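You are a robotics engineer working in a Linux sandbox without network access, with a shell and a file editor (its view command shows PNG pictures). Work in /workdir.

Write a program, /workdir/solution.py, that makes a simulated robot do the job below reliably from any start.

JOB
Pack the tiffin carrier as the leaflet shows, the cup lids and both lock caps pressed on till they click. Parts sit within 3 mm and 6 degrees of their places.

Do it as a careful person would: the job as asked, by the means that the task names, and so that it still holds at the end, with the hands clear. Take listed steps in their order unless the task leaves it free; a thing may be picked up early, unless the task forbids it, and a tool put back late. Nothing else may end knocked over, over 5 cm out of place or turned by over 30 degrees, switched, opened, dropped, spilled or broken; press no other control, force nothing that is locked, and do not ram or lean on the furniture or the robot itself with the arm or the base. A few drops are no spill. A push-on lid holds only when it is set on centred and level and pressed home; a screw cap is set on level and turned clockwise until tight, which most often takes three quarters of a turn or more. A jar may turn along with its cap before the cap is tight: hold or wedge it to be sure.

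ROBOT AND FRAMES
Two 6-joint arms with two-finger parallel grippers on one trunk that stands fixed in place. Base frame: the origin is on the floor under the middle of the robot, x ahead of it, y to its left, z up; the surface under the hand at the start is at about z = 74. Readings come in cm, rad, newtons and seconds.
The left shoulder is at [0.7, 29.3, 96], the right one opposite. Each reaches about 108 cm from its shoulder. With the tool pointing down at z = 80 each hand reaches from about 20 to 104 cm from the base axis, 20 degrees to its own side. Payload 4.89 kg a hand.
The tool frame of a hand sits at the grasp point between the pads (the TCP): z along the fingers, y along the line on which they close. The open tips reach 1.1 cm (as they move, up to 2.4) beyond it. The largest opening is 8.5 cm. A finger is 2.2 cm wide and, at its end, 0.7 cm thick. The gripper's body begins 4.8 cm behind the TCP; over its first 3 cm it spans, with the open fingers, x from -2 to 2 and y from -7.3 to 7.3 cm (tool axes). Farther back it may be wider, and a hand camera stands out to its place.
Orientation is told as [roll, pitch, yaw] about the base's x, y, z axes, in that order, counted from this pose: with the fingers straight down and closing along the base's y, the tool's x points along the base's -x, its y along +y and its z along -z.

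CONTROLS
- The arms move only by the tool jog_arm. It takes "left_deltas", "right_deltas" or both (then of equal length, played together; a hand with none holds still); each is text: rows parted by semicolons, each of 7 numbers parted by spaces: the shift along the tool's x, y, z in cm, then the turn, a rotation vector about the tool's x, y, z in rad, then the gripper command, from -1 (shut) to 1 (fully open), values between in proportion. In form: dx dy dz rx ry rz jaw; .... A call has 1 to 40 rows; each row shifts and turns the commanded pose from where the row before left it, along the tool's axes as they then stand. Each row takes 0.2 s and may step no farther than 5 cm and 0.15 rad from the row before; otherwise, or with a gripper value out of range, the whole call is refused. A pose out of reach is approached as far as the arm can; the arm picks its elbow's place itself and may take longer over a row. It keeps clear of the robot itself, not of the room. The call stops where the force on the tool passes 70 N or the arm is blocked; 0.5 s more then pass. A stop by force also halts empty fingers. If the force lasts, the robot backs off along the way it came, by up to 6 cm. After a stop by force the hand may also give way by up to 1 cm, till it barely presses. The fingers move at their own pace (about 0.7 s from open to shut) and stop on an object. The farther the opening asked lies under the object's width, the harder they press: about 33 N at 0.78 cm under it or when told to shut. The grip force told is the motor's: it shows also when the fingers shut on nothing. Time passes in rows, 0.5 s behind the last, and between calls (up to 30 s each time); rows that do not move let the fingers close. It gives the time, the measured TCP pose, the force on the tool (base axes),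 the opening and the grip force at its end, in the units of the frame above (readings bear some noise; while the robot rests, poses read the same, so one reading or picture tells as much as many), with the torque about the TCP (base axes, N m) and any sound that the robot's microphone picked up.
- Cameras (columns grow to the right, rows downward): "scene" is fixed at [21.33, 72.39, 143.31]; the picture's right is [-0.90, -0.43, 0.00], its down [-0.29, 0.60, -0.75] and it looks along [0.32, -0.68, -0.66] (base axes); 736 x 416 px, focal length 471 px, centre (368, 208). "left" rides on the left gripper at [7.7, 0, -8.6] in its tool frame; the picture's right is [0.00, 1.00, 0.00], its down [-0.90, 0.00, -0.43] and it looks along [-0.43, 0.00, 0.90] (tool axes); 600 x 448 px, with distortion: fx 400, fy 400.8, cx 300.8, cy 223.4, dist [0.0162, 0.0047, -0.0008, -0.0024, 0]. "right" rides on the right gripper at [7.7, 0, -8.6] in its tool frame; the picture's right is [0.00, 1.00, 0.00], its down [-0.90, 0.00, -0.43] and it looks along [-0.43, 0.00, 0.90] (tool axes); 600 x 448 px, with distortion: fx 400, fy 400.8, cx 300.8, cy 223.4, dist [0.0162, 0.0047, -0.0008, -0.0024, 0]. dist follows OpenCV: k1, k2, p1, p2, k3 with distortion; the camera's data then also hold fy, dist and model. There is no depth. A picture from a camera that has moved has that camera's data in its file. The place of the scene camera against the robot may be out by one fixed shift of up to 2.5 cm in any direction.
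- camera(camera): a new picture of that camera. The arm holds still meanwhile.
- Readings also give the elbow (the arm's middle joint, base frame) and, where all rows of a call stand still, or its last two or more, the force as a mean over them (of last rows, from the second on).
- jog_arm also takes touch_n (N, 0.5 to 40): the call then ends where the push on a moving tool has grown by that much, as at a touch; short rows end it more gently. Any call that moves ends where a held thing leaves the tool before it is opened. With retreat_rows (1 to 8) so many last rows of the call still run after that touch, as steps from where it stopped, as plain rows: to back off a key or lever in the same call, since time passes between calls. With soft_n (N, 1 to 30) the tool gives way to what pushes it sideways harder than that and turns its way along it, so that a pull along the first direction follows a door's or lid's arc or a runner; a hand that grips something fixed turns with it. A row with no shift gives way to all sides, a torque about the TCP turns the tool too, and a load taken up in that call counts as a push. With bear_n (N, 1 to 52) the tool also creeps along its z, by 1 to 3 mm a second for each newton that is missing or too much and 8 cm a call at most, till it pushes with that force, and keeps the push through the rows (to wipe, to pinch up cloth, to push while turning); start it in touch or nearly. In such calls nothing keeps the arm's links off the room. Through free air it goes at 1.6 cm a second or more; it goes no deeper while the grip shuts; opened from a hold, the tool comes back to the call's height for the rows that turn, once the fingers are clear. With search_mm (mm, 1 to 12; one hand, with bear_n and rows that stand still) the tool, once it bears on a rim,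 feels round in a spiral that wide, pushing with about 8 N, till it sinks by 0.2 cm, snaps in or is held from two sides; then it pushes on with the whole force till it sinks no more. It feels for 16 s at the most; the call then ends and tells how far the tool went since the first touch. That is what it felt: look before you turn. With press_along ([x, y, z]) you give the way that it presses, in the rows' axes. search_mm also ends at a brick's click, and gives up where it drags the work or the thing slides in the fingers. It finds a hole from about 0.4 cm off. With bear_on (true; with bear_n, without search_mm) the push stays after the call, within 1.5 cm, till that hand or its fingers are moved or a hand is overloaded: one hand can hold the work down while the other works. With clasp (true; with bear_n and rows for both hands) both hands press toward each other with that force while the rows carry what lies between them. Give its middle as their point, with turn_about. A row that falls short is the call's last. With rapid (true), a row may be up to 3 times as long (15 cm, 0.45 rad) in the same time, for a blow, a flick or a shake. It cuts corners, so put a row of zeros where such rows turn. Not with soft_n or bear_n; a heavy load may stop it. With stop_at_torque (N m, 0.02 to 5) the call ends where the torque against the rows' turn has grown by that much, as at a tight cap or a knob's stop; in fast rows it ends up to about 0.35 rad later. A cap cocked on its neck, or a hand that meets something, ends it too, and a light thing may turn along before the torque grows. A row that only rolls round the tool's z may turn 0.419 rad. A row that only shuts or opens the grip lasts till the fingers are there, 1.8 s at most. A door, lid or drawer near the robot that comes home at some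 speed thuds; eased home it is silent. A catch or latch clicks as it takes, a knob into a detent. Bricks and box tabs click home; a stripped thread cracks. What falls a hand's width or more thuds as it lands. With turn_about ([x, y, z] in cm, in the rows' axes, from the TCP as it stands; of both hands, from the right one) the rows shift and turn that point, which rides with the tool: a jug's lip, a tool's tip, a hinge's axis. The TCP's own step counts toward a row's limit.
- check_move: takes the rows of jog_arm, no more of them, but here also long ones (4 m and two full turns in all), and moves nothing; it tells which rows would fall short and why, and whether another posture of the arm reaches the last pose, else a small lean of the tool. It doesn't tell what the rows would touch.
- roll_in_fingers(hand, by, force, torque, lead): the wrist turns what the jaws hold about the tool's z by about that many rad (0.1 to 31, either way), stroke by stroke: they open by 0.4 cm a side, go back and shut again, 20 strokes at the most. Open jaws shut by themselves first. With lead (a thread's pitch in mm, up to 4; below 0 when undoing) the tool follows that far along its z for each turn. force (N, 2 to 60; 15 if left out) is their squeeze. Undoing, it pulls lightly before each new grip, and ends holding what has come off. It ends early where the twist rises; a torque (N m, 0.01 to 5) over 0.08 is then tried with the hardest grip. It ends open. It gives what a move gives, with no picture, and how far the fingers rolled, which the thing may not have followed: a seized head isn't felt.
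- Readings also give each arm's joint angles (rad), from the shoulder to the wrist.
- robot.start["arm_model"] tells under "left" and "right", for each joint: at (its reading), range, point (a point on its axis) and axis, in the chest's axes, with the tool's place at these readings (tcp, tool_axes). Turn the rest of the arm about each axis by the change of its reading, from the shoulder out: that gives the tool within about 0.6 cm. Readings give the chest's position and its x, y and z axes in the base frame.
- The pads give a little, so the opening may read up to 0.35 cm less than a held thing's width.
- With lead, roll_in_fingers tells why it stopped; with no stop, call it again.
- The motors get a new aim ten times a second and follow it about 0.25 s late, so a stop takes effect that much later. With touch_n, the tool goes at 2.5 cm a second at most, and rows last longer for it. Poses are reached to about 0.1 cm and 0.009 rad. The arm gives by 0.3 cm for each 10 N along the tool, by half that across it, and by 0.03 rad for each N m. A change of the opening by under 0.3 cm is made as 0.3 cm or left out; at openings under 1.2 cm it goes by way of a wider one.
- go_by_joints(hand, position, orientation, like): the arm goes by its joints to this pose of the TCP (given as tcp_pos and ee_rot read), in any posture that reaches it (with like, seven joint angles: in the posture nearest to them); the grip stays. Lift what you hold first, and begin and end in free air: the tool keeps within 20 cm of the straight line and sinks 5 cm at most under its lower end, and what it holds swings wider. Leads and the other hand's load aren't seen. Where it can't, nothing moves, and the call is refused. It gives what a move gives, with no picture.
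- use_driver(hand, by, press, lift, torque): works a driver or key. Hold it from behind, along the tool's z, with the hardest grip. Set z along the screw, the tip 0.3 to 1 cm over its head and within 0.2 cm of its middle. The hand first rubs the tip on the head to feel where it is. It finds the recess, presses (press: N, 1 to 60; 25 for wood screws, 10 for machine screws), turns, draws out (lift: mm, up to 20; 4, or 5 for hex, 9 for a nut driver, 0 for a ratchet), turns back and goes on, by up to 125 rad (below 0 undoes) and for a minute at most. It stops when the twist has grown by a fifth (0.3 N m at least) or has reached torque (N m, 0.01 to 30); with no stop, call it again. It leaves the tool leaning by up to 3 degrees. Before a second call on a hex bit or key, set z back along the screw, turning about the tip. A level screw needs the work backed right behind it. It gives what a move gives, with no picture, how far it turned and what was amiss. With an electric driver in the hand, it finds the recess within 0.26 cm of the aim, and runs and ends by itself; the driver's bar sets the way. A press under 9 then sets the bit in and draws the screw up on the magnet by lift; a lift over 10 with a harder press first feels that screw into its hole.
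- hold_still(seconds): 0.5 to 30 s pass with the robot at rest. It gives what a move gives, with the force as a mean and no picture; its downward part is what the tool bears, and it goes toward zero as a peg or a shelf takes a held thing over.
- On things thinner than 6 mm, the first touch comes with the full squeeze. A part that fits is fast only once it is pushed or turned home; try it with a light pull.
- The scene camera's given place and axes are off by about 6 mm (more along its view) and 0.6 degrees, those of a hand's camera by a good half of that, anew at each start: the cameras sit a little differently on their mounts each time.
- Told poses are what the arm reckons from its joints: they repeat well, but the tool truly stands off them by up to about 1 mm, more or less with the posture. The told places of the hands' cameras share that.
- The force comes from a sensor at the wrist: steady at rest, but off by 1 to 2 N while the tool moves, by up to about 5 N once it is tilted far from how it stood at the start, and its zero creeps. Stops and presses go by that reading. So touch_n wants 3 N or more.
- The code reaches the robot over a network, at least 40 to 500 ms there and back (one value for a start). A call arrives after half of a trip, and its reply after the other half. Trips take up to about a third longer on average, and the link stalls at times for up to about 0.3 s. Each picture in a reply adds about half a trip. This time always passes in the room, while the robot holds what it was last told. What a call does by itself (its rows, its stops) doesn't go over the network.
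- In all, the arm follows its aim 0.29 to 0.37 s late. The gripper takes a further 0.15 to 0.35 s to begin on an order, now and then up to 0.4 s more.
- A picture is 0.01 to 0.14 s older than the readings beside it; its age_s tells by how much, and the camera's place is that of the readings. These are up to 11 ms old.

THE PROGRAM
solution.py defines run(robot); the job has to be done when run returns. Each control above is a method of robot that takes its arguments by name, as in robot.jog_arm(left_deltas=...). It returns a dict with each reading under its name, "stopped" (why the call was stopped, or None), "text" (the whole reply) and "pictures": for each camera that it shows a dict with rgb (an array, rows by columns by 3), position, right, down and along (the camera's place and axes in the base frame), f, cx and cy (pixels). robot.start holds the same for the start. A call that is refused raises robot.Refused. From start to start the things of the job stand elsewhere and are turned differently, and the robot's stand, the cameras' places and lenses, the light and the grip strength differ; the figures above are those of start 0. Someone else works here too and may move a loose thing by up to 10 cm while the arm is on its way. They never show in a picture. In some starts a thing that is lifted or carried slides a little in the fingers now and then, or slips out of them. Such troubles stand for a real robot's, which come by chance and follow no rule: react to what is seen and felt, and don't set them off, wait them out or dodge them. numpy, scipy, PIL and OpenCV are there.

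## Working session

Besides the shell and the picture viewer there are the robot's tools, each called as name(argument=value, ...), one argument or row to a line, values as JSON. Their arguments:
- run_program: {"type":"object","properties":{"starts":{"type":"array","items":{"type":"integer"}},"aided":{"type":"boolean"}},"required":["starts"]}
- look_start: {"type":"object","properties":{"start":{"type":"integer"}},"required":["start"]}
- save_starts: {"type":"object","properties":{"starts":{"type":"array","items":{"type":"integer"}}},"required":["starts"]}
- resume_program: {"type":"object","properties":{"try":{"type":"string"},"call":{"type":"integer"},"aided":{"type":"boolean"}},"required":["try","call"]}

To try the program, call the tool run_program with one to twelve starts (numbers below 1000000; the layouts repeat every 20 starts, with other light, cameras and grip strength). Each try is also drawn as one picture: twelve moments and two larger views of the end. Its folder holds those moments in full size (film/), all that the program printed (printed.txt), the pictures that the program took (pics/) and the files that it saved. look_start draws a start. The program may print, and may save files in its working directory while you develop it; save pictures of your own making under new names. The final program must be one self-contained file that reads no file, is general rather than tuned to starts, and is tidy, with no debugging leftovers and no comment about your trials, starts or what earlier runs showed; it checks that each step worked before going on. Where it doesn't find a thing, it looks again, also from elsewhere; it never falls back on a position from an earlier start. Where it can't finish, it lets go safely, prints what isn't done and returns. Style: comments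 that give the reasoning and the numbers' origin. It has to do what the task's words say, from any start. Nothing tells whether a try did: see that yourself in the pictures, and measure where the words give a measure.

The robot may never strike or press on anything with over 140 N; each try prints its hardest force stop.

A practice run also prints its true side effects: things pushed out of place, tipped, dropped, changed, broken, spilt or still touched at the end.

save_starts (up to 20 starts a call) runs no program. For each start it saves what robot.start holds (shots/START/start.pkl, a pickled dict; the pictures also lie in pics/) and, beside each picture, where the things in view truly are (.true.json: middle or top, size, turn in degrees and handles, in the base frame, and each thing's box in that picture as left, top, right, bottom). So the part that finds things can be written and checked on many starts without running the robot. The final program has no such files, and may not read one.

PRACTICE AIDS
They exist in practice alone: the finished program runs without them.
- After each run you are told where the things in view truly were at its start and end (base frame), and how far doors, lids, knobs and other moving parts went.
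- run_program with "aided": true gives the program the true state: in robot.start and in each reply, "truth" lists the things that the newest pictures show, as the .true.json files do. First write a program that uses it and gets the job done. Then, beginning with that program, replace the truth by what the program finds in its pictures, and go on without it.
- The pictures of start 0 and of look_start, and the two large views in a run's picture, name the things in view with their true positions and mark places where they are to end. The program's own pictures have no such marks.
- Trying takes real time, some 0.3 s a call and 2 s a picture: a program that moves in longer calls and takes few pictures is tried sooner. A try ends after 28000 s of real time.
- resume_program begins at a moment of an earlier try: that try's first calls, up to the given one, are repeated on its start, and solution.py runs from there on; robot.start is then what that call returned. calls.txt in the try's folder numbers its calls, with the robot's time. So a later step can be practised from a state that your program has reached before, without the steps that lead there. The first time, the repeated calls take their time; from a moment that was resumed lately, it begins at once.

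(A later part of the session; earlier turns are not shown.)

```bash
cd /workdir && cat src/10_geometry.py; sed -n '215,372p;392,430p;455,530p' src/20_parts.py; sed -n '250,330p' src/30_vision.py
```

```text
import collections
import contextlib
import functools
import itertools
import math

import cv2
import numpy as np
from scipy.spatial import KDTree
from scipy.spatial.transform import Rotation

inverse = np.linalg.inv
length = np.linalg.norm


class Setback(Exception):
    """A step did not work. It may be tried again after a new look."""


class Slipped(Setback):
    """The part is no longer in the fingers."""


# ---------------------------------------------------------------------------- geometry

def pose(rotation=np.eye(3), position=(0, 0, 0)):
    result = np.eye(4)
    result[:3, :3], result[:3, 3] = rotation, position
    return result


def shift(x=0.0, y=0.0, z=0.0):
    return pose(position=(x, y, z))


def turn(axis, degrees):
    return twist(np.r_[0, 0, 0, math.radians(degrees) * np.eye(3)["xyz".index(axis)]])


def twist(step):
    """The pose for a shift (first three numbers) and a rotation vector (last three, rad)."""
    return pose(cv2.Rodrigues(np.array(step[3:6], float))[0], step[:3])


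def untwist(frame):
    return np.r_[frame[:3, 3], Rotation.from_matrix(frame[:3, :3]).as_rotvec()]


def moved(frame, points):
    return np.asarray(points, float) @ frame[:3, :3].T + frame[:3, 3]


def unit(vectors):
    return vectors / np.maximum(length(vectors, axis=-1, keepdims=True), 1e-9)


def angle_between(a, b):
    return math.degrees(math.atan2(length(np.cross(a, b)), np.dot(a, b)))


def tilt_of(frame):
    return angle_between(frame[:3, 2], UP)


def yaw_of(frame):
    return math.degrees(math.atan2(frame[1, 0], frame[0, 0]))


def upright(position, yaw=0.0):
    return shift(*position) @ turn("z", yaw)


def gap_between(a, b):
    """How far two poses lie apart, seen from above."""
    return length(a[:2, 3] - b[:2, 3])


def circle(radius, z=0.0, middle=(0, 0), count=None):
    """Points on a level circle, by default some 5 mm apart."""
    count = count or max(6, round(4 * math.pi * radius))
    angles = (np.arange(count) + 0.5) * 2 * math.pi / count
    return np.c_[middle[0] + radius * np.cos(angles), middle[1] + radius * np.sin(angles),
                 np.full(count, z)]


def box_corners(box):
    """The corners of a box that is given as (x0, x1, y0, y1, z0, z1)."""
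    return np.array(list(itertools.product(box[0:2], box[2:4], box[4:6])), float)


UP = np.array([0, 0, 1.0])
DOWN = turn("y", 180)  # the tool with its fingers down, closing along the base's y
        hidden = length(sight_lines(5.2)[:, :2], axis=1) > 6.4
        if self is CREAM_TIER:
            hidden |= (z < 2.3) & (abs(y) > 0.2) & (sight_lines(2.3)[:, 1] * np.sign(y) < 0.2)
        return hidden & (z < 5) & (length(points[:, :2], axis=1) < 6.6)

    def edges(self, eye):
        return np.vstack([self.rim, self.eyes, self.fittings[~self.hides(self.fittings[:, :3], eye)]])

    def grasps(self):
        # Square to the eyes, the hand keeps farthest from the rods. The tips go 2.7 cm down the wall.
        return [Grasp(abs(swing) / 20 + abs(lean) / 12, turn("z", swing) @ shift(y=6.78) @ turn("z", flip)
                      @ pinch((0, 0, 2.5), self.width, lean), self.width)
                for swing in (0, 15, -15, 30, -30, 45, -45) for flip in (0, 180) for lean in self.leans]


def ring_seats(middles, outer, inner):
    return [edge(circle(radius, 1.2, middle, 24)[::way], LIGHT)
            for middle in middles for radius, way in ((outer, 1), (inner, -1))]


class Round(Kind):
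    """A squat cylinder, which after a fall may lie on its side or upside down."""

    rests = (np.eye(4), turn("y", 90), turn("y", 180))
    slack = (0.02, 0.05, 1, 0, 0, 1)

    def grasps(self):
        # The hand gives it a quarter turn by leaning 45 degrees first one way and then the other.
        plain = super().grasps()
        plain += [Grasp(4, edge_pinch((0, 0, 0.25), self.width, lean), self.width) for lean in (45, -45)]
        on_edge = [Grasp(8, pinch((x, 0, self.height / 2), self.width, -150 * x), self.width) for x in (-0.6, 0.6)]
        return plain + on_edge + [grasp._replace(tool=inverse(self.resting(2)) @ grasp.tool) for grasp in plain]


class Cup(Round):
    """Thin steel, so it is squeezed only lightly. It is filled with yellow dhal."""

    name, count = "dhal cup", 2
    colour, patch = (0.05, 0.37, 0.5, 2.5), (17, 2.8)
    height, width, squeeze = 3.0, 5.0, 0.4
    rests = (np.eye(4), turn("y", 85), turn("y", 180))
    body = lathe([(2.25, 0), (2.53, 3.0)], count=32)
    shell = np.vstack([wall(2.5, 3.0), circle(1.2, 3.0)])
    bottom = lathe([(2.22, 0), (2.26, 0.3)], count=48)
    dhal, rim, foot = (edge(circle(radius, z, count=48), WARM) for radius, z in ((2.35, 3.0), (2.53, 3.0), (2.25, 0)))

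    def sight(self, way):
        return (Frame.colour, 14, np.array([0, 0, 4.2 if way == 1 else 3.0])) if way else super().sight(way)

    def edges_at(self, place, eye, in_tier):
        eye, up = moved(inverse(place), eye), place[2, :3]
        if up[2] > 0.7:  # the wall mirrors what is around it, so only the rim tells
            return np.vstack([self.dhal, edge(self.rim[::2, :3], LIGHT)])
        if in_tier:  # grey on grey, it shows only by some step in brightness
            return outline(self.bottom if up[2] < -0.85 else self.body, eye, EITHER)
        if up[2] < -0.85:  # or only the grey bottom with its chamfer
            return reverse(outline(self.bottom, eye, WARM))

        def grey(edges, normals):  # the steel stands out where it mirrors the room, not the table
            view = unit(eye - edges[:, :3])
            facing = (normals * view).sum(1, keepdims=True)
            return (facing[:, 0] > 0.1) & ((2 * facing * normals - view) @ up > -0.1)

        outward = unit(self.foot[:, :3]) - (0, 0, 0.09)
        side, end = grey(self.foot, outward), grey(self.foot, -UP)
        found = np.vstack([self.rim[grey(self.rim, outward)], self.foot[end & ~side], reverse(self.foot[side & ~end])])
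        return found if len(found) > 12 else self.dhal

    def grasp(self, lean):
        return pinch((0, 0, 1.5), self.width, lean)

    def grasps(self):
        # Upside down, the plain grasps meet it half way up its wall, where it is narrower than at the rim.
        found = [grasp._replace(width=4.78) if grasp.cost < 4 and grasp.tool[2, 2] > 0 else grasp
                 for grasp in super().grasps()]
        # On its side in a tier, it leaves the fingers room only at its two ends.
        by_ends = shift(z=1.5) @ turn("y", -90) @ turn("z", 90)
        return found + [Grasp(6 + abs(lean) / 12, by_ends @ turn("z", flip) @ pinch((0, 0, 0.7), 3.0, lean), 3.0)
                        for flip in (0, 180) for lean in Tier.leans]


class Lid(Round):
    """An orange cap that snaps over a cup's rim."""

    name, count = "cup lid", 2
    colour, patch = (0.22, 0.75, 0.45, 2.0), (29, 1.1)
    height, width, squeeze = 1.6, 5.8, 0.5
    body = lathe([(2.92, 0.15), (2.92, 1.47), (2.7, 1.66)], count=72)
    shell = np.vstack([wall(2.9, 1.6), lathe([(0.6, 1.6), (1.8, 1.6)])])
    mouth = reverse(edge(circle(2.55, 0.25, count=48), WARM))

    def edges(self, eye):
        # From below, the inner wall shows in a deeper orange than the rim.
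        inner_wall = (eye[2] < 0) & (self.mouth[:, :2] @ eye[:2] < 2.55 ** 2)
        return np.vstack([outline(self.body, eye, WARM), self.mouth[inner_wall]])

    def grasp(self, lean):
        return pinch((0, 0, 0.35 + 0.8 * abs(math.sin(math.radians(lean)))), self.width, lean)

    def grasps(self):
        # Upside down against a tier's wall, it can only be pinched by its skirt.
        return super().grasps() + [Grasp(9 + abs(lean) / 12, inverse(self.resting(2)) @ shift(y=2.73) @ turn("z", flip)
                                         @ edge_pinch((0, 0, 0.65), 0.4, lean), 0.4)
                                   for flip in (0, 180) for lean in (0, 12, -12)]


def rounded_box(half, radius):
    ball = unit(np.array(list(itertools.product((0, 0.5, 1), repeat=3))[1:])) * radius
    signs = np.array(list(itertools.product((-1, 1), repeat=3)))
    return (signs[:, None] * (np.subtract(half, radius) + ball)).reshape(-1, 3) + (0, 0, half[2])


class Roti(Kind):
    """A tan block with a green band round its middle."""

    name, count = "roti parcel", 2
    colour, patch = (-1.0, -0.15, 0.33, 2.0), (9, 3.0)  # the leaf band
    height, spin, distance = 3.2, 180, 22
    width, squeeze = 3.95, 0.35
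    rests = (np.eye(4), turn("x", 40), turn("x", 90))  # let go at 40 degrees, it rolls flat by itself
    drop = 0.35
    # Between the two parcels a finger has 2 mm of room, and as it opens it would kick the other one
    # 3 mm aside. So the grip is shallow and is let go with the fingertips level with that one's top.
    drop_beside_twin = 0.95
    body = rounded_box((4.22, 2.04, 1.68), 0.6)
    shell = np.vstack([straight((-4.0, y, z), (4.0, y, z)) for y, z in
                       ((-2, 1), (-2, 2), (-1.9, 3), (-1, 3.2), (0, 3.2), (1, 3.2), (1.9, 3), (2, 2), (2, 1))])
    band = np.vstack([edge(straight((1.1 * s, -1.3 * s, 3.2), (1.1 * s, 1.3 * s, 3.2), 8), GREEN) for s in (-1, 1)])

    def edges(self, eye):
        return np.vstack([outline(self.body, eye, YELLOW, 64), self.band])

    def grasps(self):
        flat = [Grasp(abs(lean) / 12 + abs(x), pinch((x, 0, 2.25), self.width, lean), self.width)
                for x in (0, 2, -2) for lean in self.leans]
        return flat + [Grasp(3 + abs(lean) / 12, inverse(self.resting(2, yaw=yaw)) @ pinch((0, 0, 2.7), 3.2, lean), 3.2)
                       for yaw in (0, 180) for lean in self.leans]


class Vadai(Kind):
    """A soft brown ring."""

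    name, count = "vadai", 4
    colour, patch = (0.3, 0.8, 0.36, 1.6), (14, 1.1)
    height, distance = 2.2, 17
    width, soft = 4.15, True
    drop = 0.35  # keeps the fingers off the seat's ring and the load off the vadai
    slack = (0.02, 0.05, 1, 0, 0, 0)  # its outline hardly tells a tilt, and it settles flat by itself
    body = lathe([(1.15 + 0.93 * math.cos(a), 1.15 + 1.1 * math.sin(a)) for a in np.linspace(-1.5, 1.5, 15)], count=40)
    shell = lathe([(2.1, 1.1), (1.8, 1.9), (1.1, 2.2)])

    def grasps(self):
        # It is widest 1.15 cm up. The shallower grip is for taking it out of a ring again.
        return [Grasp(abs(lean) / 12 + cost, pinch((0, 0, z), self.width, lean), self.width)
                for z, cost in ((0.65, 0), (1.15, 5)) for lean in self.leans]


class Cover(Kind):
    name = "handle"
    colour, patch = (0.1, 0.45, 0.25, 0.65), (13, 6.8)  # the wooden bar
    height, spin, distance, width = 7.7, 180, 27, 1.77
    play, threaded, eye = 1.1, True, (ROD_X, 0, 0)
    slack = (0.1, 0.1, 1, 10, 10, 0.7)  # the round bar can also roll
    rests, mark, leans = (np.eye(4), turn("x", 90)), (0, 0, 6.83), Tier.leans
    sleeves = ring_ends(2.2)
    straps = np.vstack([edge(straight((5.4 * side, y, 1.8), (7.1 * side, y, 1.8), 8), EITHER)
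                        for side in (-1, 1) for y in (-0.56, 0.56)])
    steel = [lathe([(radius, low), (radius, high)], (side * x, 0), 24)  # its legs and sleeves
             for x, radius, low, high in ((5.52, 0.24, 2.0, 5.4), (ROD_X, 0.84, 0, 2.2)) for side in (-1, 1)]
    bar = moved(shift(z=6.83) @ turn("y", 90), lathe([(0.88, -3.6), (0.88, 3.6)], count=32))
    body = np.vstack([bar] + [wall(0.88, 2.2, (x, 0)) for x in (-ROD_X, ROD_X)])
    shell = np.vstack([body[len(bar):]] + [straight((-3.6, y, z), (3.6, y, z)) for y, z in
                                           ((-0.88, 6.83), (0, 7.7), (0.88, 6.83))]
                      + [straight((x, y, 2.0), (x, y, 6.3)) for x in (-5.6, 5.6) for y in (-0.3, 0.3)]
                      + [straight((-5.2, 0, 7.1), (5.2, 0, 7.1))])

    def edges(self, eye, on_cover=False):
        if abs(eye[1]) > 1.2 * eye[2]:  # from the side; the steel is greener than the board, but less so than the cover
            legs = flanks(self.steel[:2], eye)
            steel = np.vstack([reverse(legs) if on_cover else legs, flanks(self.steel[2:], eye)])
        else:  # in the fingers, a strap may be all that shows how the bar has rolled
            steel = np.vstack([self.sleeves, self.straps]) if length(eye - self.mark) < 17 else self.sleeves
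            x, y, _ = (steel[:, :3] + (eye - steel[:, :3]) * (6.83 - steel[:, 2:3]) / (eye[2] - steel[:, 2:3])).T
            steel = steel[(abs(x) > 4.4) | (abs(y) > 1)]  # the others are behind the bar
        return np.vstack([outline(self.bar, eye, YELLOW, 40), steel])

    def edges_at(self, place, eye, in_tier):
        return self.edges(moved(inverse(place), eye), on_cover=place[2, 3] > BOARD + 14)

    def grasps(self):
        # The frame may stand so near that the hand has to roll round the bar, away from a rod. Rolled by
        # 75 degrees, with only the fingers' ends round the bar, it stands a fallen handle up again.
        by_bar = [Grasp(abs(lean) / 12 + abs(roll) / 12 + abs(x), shift(x, 0, 6.83) @ turn("x", roll)
                        @ pinch((0, 0, 0), self.width, lean) @ shift(z=1.3 if abs(roll) < 75 else 0.3), self.width)
                  for x in (0, 2, -2) for roll in (0, 15, -15, 30, -30, 75, -75) for lean in self.leans]
        # Where the bar has fallen against the carrier, the handle is first moved clear by a leg.
        return by_bar + [Grasp(4 + abs(lean) / 12, shift(x, 0, 3.7) @ turn("x", -90) @ turn("z", 90)
        # Leaning 45 degrees toward the closed end, the tool leans as much the other way once the
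        # cap stands upright. One corner of the 2.2 cm wide fingertips keeps 1.7 mm off the board,
        # the other may stand out past the bore unless the cap stands on it. Unflipped, the camera
        # looks down on the lying cap and from the side at the rod.
        found = []
        for lean, flip in itertools.product((45, 33, 57, 22, 0, 70, 90), (0, 180)):
            cos, sin = math.cos(math.radians(lean)), math.sin(math.radians(lean))
            tips = (1.1 * cos - 1.5, 0, 0.17 + 1.1 * sin) if lean < 60 else (1.1 * cos - 0.8, 0, 0.85 - cos)
            tool = pinch(tips, self.width, lean) @ turn("z", flip)
            found.append(Grasp(abs(lean - 45) / 12 + flip / 90, tool, self.width))
        # Standing on its closed end, it is first laid down, with the same lean the other way.
        for lean, x, flip in itertools.product((-45, -57, -33), (0.1, -0.25), (0, 180)):
            tool = pinch((x, 0, 0.17 - 1.1 * math.sin(math.radians(lean))), self.width, lean) @ turn("z", flip)
            found.append(Grasp(4 + abs(lean + 45) / 12 + 8 * (0.1 - x), tool, self.width))
        # By its ends, or with half the pads, it can be taken away from a neighbour or the board's edge.
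        for yaw, width, offsets in ((0, self.width, (0.6, -0.6, 1.2, -1.4)), (90, 2.1, (0, 0.5, -0.5, 0.9, -0.9))):
            found += [Grasp(4 + 3 * x * x, turn("z", yaw) @ pinch((x, 0, 0.4), width) @ turn("z", flip), width)
                      for x in offsets for flip in (0, 180)]
        return found


class Board(Kind):
    """The brown work board. Loose parts may also lie beside it or across its edge."""

    name, size = "board", (34, 88)
    colour, height = (0.28, 0.12), 1.0
    body = box_corners((-17, 17, -44, 44, 0, 1))
    bounds = box_corners((-17.2, 17.2, -44.2, 44.2, 0, 1))  # pictures place its edges to 2 mm
    shell = np.vstack([straight(a, b) for a, b in zip(bounds[[1, 3, 7, 5]], bounds[[3, 7, 5, 1]])])

    def edges(self, eye):
        return outline(self.body, eye, RED, 120)


class Pins(Kind):
    """The two pins in the board on which the handle stands at first."""

    name = "pins"
    shell = np.vstack([wall(0.35, 1.3, (x, 0)) for x in (-ROD_X, ROD_X)])


class Leaflet(Kind):
    """An A3 sheet that leans back by 30 degrees. Its frame lies 2.5 cm behind its foot."""

    name, size = "leaflet", (5, 42)
    colour = (-0.12, 0.13, -0.12, 0.14)
    shell = np.vstack([straight((s / 2 - 3, -22, s * 0.87), (s / 2 - 3, 22, s * 0.87), 23) for s in range(1, 33, 2)])


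CUP_SEATS = [(0, -3.29), (0, 3.29)]
VADAI_SEATS = list(itertools.product((-2.61, 2.61), repeat=2))
GREEN_TIER = Tier("green tier", (-0.17, 0.31), ring_seats(CUP_SEATS, 2.666, 2.36))
CREAM_TIER = Tier("cream tier", (0.16, 0.33),
                  [edge(straight((5.5 * s, 0.135 * s, 2.2), (-5.5 * s, 0.135 * s, 2.2)), LIGHT) for s in (-1, 1)])
PINK_TIER = Tier("pink tier", (0.45, 0.0), ring_seats(VADAI_SEATS, 2.51, 2.215))
TIERS = (GREEN_TIER, CREAM_TIER, PINK_TIER)
FRAME, CUP, LID, ROTI, VADAI = Frame(), Cup(), Lid(), Roti(), Vadai()
COVER, HANDLE, CAP = Cover(), Handle(), Cap()
KINDS = (*TIERS, FRAME, COVER, LID, CUP, ROTI, VADAI, HANDLE, CAP)  # the big ones first, as they rule out places


def finger_boxes(opening):
    """The finger on the +y side, from its tip to its linkage, as boxes in the tool frame."""
    inner, tip = opening / 2, tip_reach(opening)
    return np.array([(-half, half, inner, inner + thick, tip - far, tip - near) for half, thick, near, far in
                     ((1.1, 0.65, 0, 0.65), (1.1, 1.3, 0.65, 3.9), (0.8, 1.8, 2.6, 3.4), (0.8, 2.3, 3.4, 4.2),
                      (0.8, 3.2, 4.2, 5.6), (1.95, 1.3, 3.9, 7.0), (1.0, 4.3, 5.6, 7.5))])


def painted_as(place, shots):
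    """Which tier stands there, by the colour of its outer wall."""
    points = moved(place, circle(6.8, 3.0))
    outward = unit(points - moved(place, (0, 0, 3.0)))
    colours = np.vstack([sample(shot.colours, shot.project(points))[
        shot.shows(points) & ((outward * unit(shot.eye - points)).sum(1) > 0.25)] for shot in shots])
    if len(colours) < 8:
        return None
    return min(TIERS, key=lambda tier: length(np.median(colours[:, :2], axis=0) - tier.paint))


def is_reversed(kind, place, shots):
    """Whether a flat lid or a cup on its side is the other way round than its outline has suggested."""
    shot = shots[kind is CUP]
    top_shown = place[:3, 2] @ (shot.eye - moved(place, kind.middle)) > 0

    def colour(radius, inset):  # on the end that faces the camera
        ring = circle(radius, kind.height - inset if top_shown else inset)
        return np.median(sample(shot.colours, shot.project(moved(place, ring))), axis=0)

    if kind is CUP:  # its top is yellow with dhal
        return abs(place[2, 2]) < 0.7 and (colour(1.2, 0)[1] > 0.45) != top_shown
    # From below, a lid shows a bright rim round a dark wall.
    return abs(place[2, 2]) > 0.7 and (colour(2.45, 0.15)[2] < 0.88 * colour(2.74, 0.15)[2]) == top_shown


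def detect(kind, shots, is_taken, floor, way, leeway):
    """The scores and poses of the parts that pictures from high up show lying in this way on this floor."""
    found, tried, doubt = [], [], spread(1, 1, 1, 10, 10, 10)
    colour, area, mark = kind.sight(way)
    for point in (point for shot in shots for point in patches(shot, colour, area, floor + mark[2], leeway)):
        guess = kind.resting(way, point - mark)
        if is_taken(kind, guess) or any(gap_between(guess, other) < 0.7 for other in tried):
            continue
        tried.append(guess)
        near = [shot for shot in shots if shot.shows(moved(guess, kind.body[::4])).mean() > 0.7]
        near = sorted(near, key=lambda shot: length(shot.eye - point))[:3]
        if not near or (kind in TIERS and painted_as(guess, shots) is not kind):
            continue
        place, _ = fit_any_yaw(kind, guess, near[0], spread(3, 3, 0.3, 2, 2, 20))
        place, score = fit(kind, place, near, doubt, (5, 3, 2))
        if score < 0.6:
            place, score = best_fit(kind, [place] + tipped(kind, place), near, doubt, 5, (8, 5, 3, 2))
        found.append((score, place))
    return found


def find_rectangle(kind, shots, z, likeness, may_lie_at):
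    """Where on a level plane a rectangle stands out most from its surround, by each pixel's likeness to it."""
    shape, corner = (90, 170), np.array([30, -80])  # 1 cm cells over all that the arms reach
    points = np.c_[np.indices(shape).reshape(2, -1).T + corner, np.full(np.prod(shape), z)]
    votes, looks = np.zeros(shape), np.full(shape, 1e-3)
    for shot in shots:
        shown = shot.shows(points).reshape(shape)
        votes += shown * sample(likeness(shot), shot.project(points).reshape(*shape, 2))
        looks += shown
    maps = np.dstack([votes / looks, may_lie_at(points).reshape(shape)])
    inner = (kind.size[1] | 1, kind.size[0] | 1)
    outer = (inner[0] + 6, inner[1] + 6)
    results = []
    for yaw in range(-30, 31):
        turning = cv2.getRotationMatrix2D((shape[1] / 2, shape[0] / 2), yaw, 1)
        share, allowed = cv2.split(
            cv2.warpAffine(maps, turning, shape[::-1], flags=cv2.INTER_LINEAR | cv2.WARP_INVERSE_MAP))
        inside, around = (cv2.boxFilter(share, -1, size, normalize=False) for size in (inner, outer))
        contrast = inside / np.prod(inner) - (around - inside) / (np.prod(outer) - np.prod(inner))
        _, top, _, spot = cv2.minMaxLoc(contrast * allowed)
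        results.append((top, upright((*(corner + (turning @ (*spot, 1))[::-1]), TABLE), yaw)))
    return max(results, key=lambda result: result[0])
```

```bash
cd /workdir; ls /tmp/bash_jobs.1000/ee2273366671; cat /tmp/bash_jobs.1000/ee2273366671/stdout | tail -80; cat /tmp/bash_jobs.1000/ee2273366671/rc; diff -r src bak/src_050; cmp solution.py bak/solution_050.py && echo same
```

```text
pid
rc
stderr
stdout
waiter
041 262 8.3 + 3.9 edge 2.6 74s	041 262 8.4 + 3.9 edge 6.8 81s
041 262 8.4 + 3.9 edge 2.6 71s	041 262 8.5 + 3.9 edge 6.8 68s
041 262 8.4 + 3.9 edge 2.6 76s	041 262 8.5 + 3.9 edge 6.8 69s
041 262 8.4 + 3.9 edge 2.6 79s	041 262 8.6 + 3.9 edge 6.8 72s
041 262 8.5 + 3.9 edge 2.6 70s	041 262 8.6 + 3.9 edge 6.8 73s
041 262 8.5 + 3.9 edge 2.6 74s	041 262 8.6 + 3.9 edge 6.8 74s
041 262 8.5 + 3.9 edge 2.6 75s	041 262 8.6 + 3.9 edge 6.8 74s
041 262 8.5 + 3.9 edge 2.6 78s	041 262 8.6 + 3.9 edge 6.8 77s
041 262 8.5 + 3.9 edge 2.6 80s	041 262 8.6 + 3.9 edge 6.8 81s
041 262 8.5 + 3.9 edge 2.6 81s	041 262 8.6 + 3.9 edge 6.8 84s
041 262 8.6 + 3.9 edge 2.6 77s	041 262 8.7 + 3.9 edge 6.8 79s
041 262 8.6 + 3.9 edge 2.6 78s	041 262 8.8 + 3.9 edge 6.8 74s
041 267 5.4 + 5.1 edge 1.8 9s	041 267 5.6 + 4.0 edge 6.0 11s
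041 267 8.3 + 4.8 edge 1.8 10s	041 267 8.4 + 5.7 edge 6.0 29s
042 262 5.4 + 10.1 edge 1.8 18s	042 262 5.4 + 10.1 edge 6.0 18s
042 294 4.8 + 6.5 edge 1.8 10s	042 294 4.5 + 4.5 edge 6.0 14s
043 307 7.7 + 4.3 edge 1.8 13s	043 307 8.1 + 3.7 edge 6.0 31s
047 1006 5.2 + 6.3 edge 1.8 7s	047 1006 4.6 + 4.5 edge 6.0 15s
049 1002 5.6 + 3.5 edge 1.8 10s	049 1002 5.3 + 3.9 edge 6.0 14s
pics 42 recs 40	pics 42 recs 40
0
diff -r src/70_job.py bak/src_050/70_job.py
90,91c90
<         # A tier may overhang the edge. A cap gets room to roll, as the table ends just beyond the board.
<         half = np.divide(Board.size, 2) - (3.5 if kind in TIERS else 6 if kind is CAP else kind.radius + 0.5)
---
>         half = np.divide(Board.size, 2) - (3.5 if kind in TIERS else kind.radius + 0.5)  # a tier may overhang the edge
same
```

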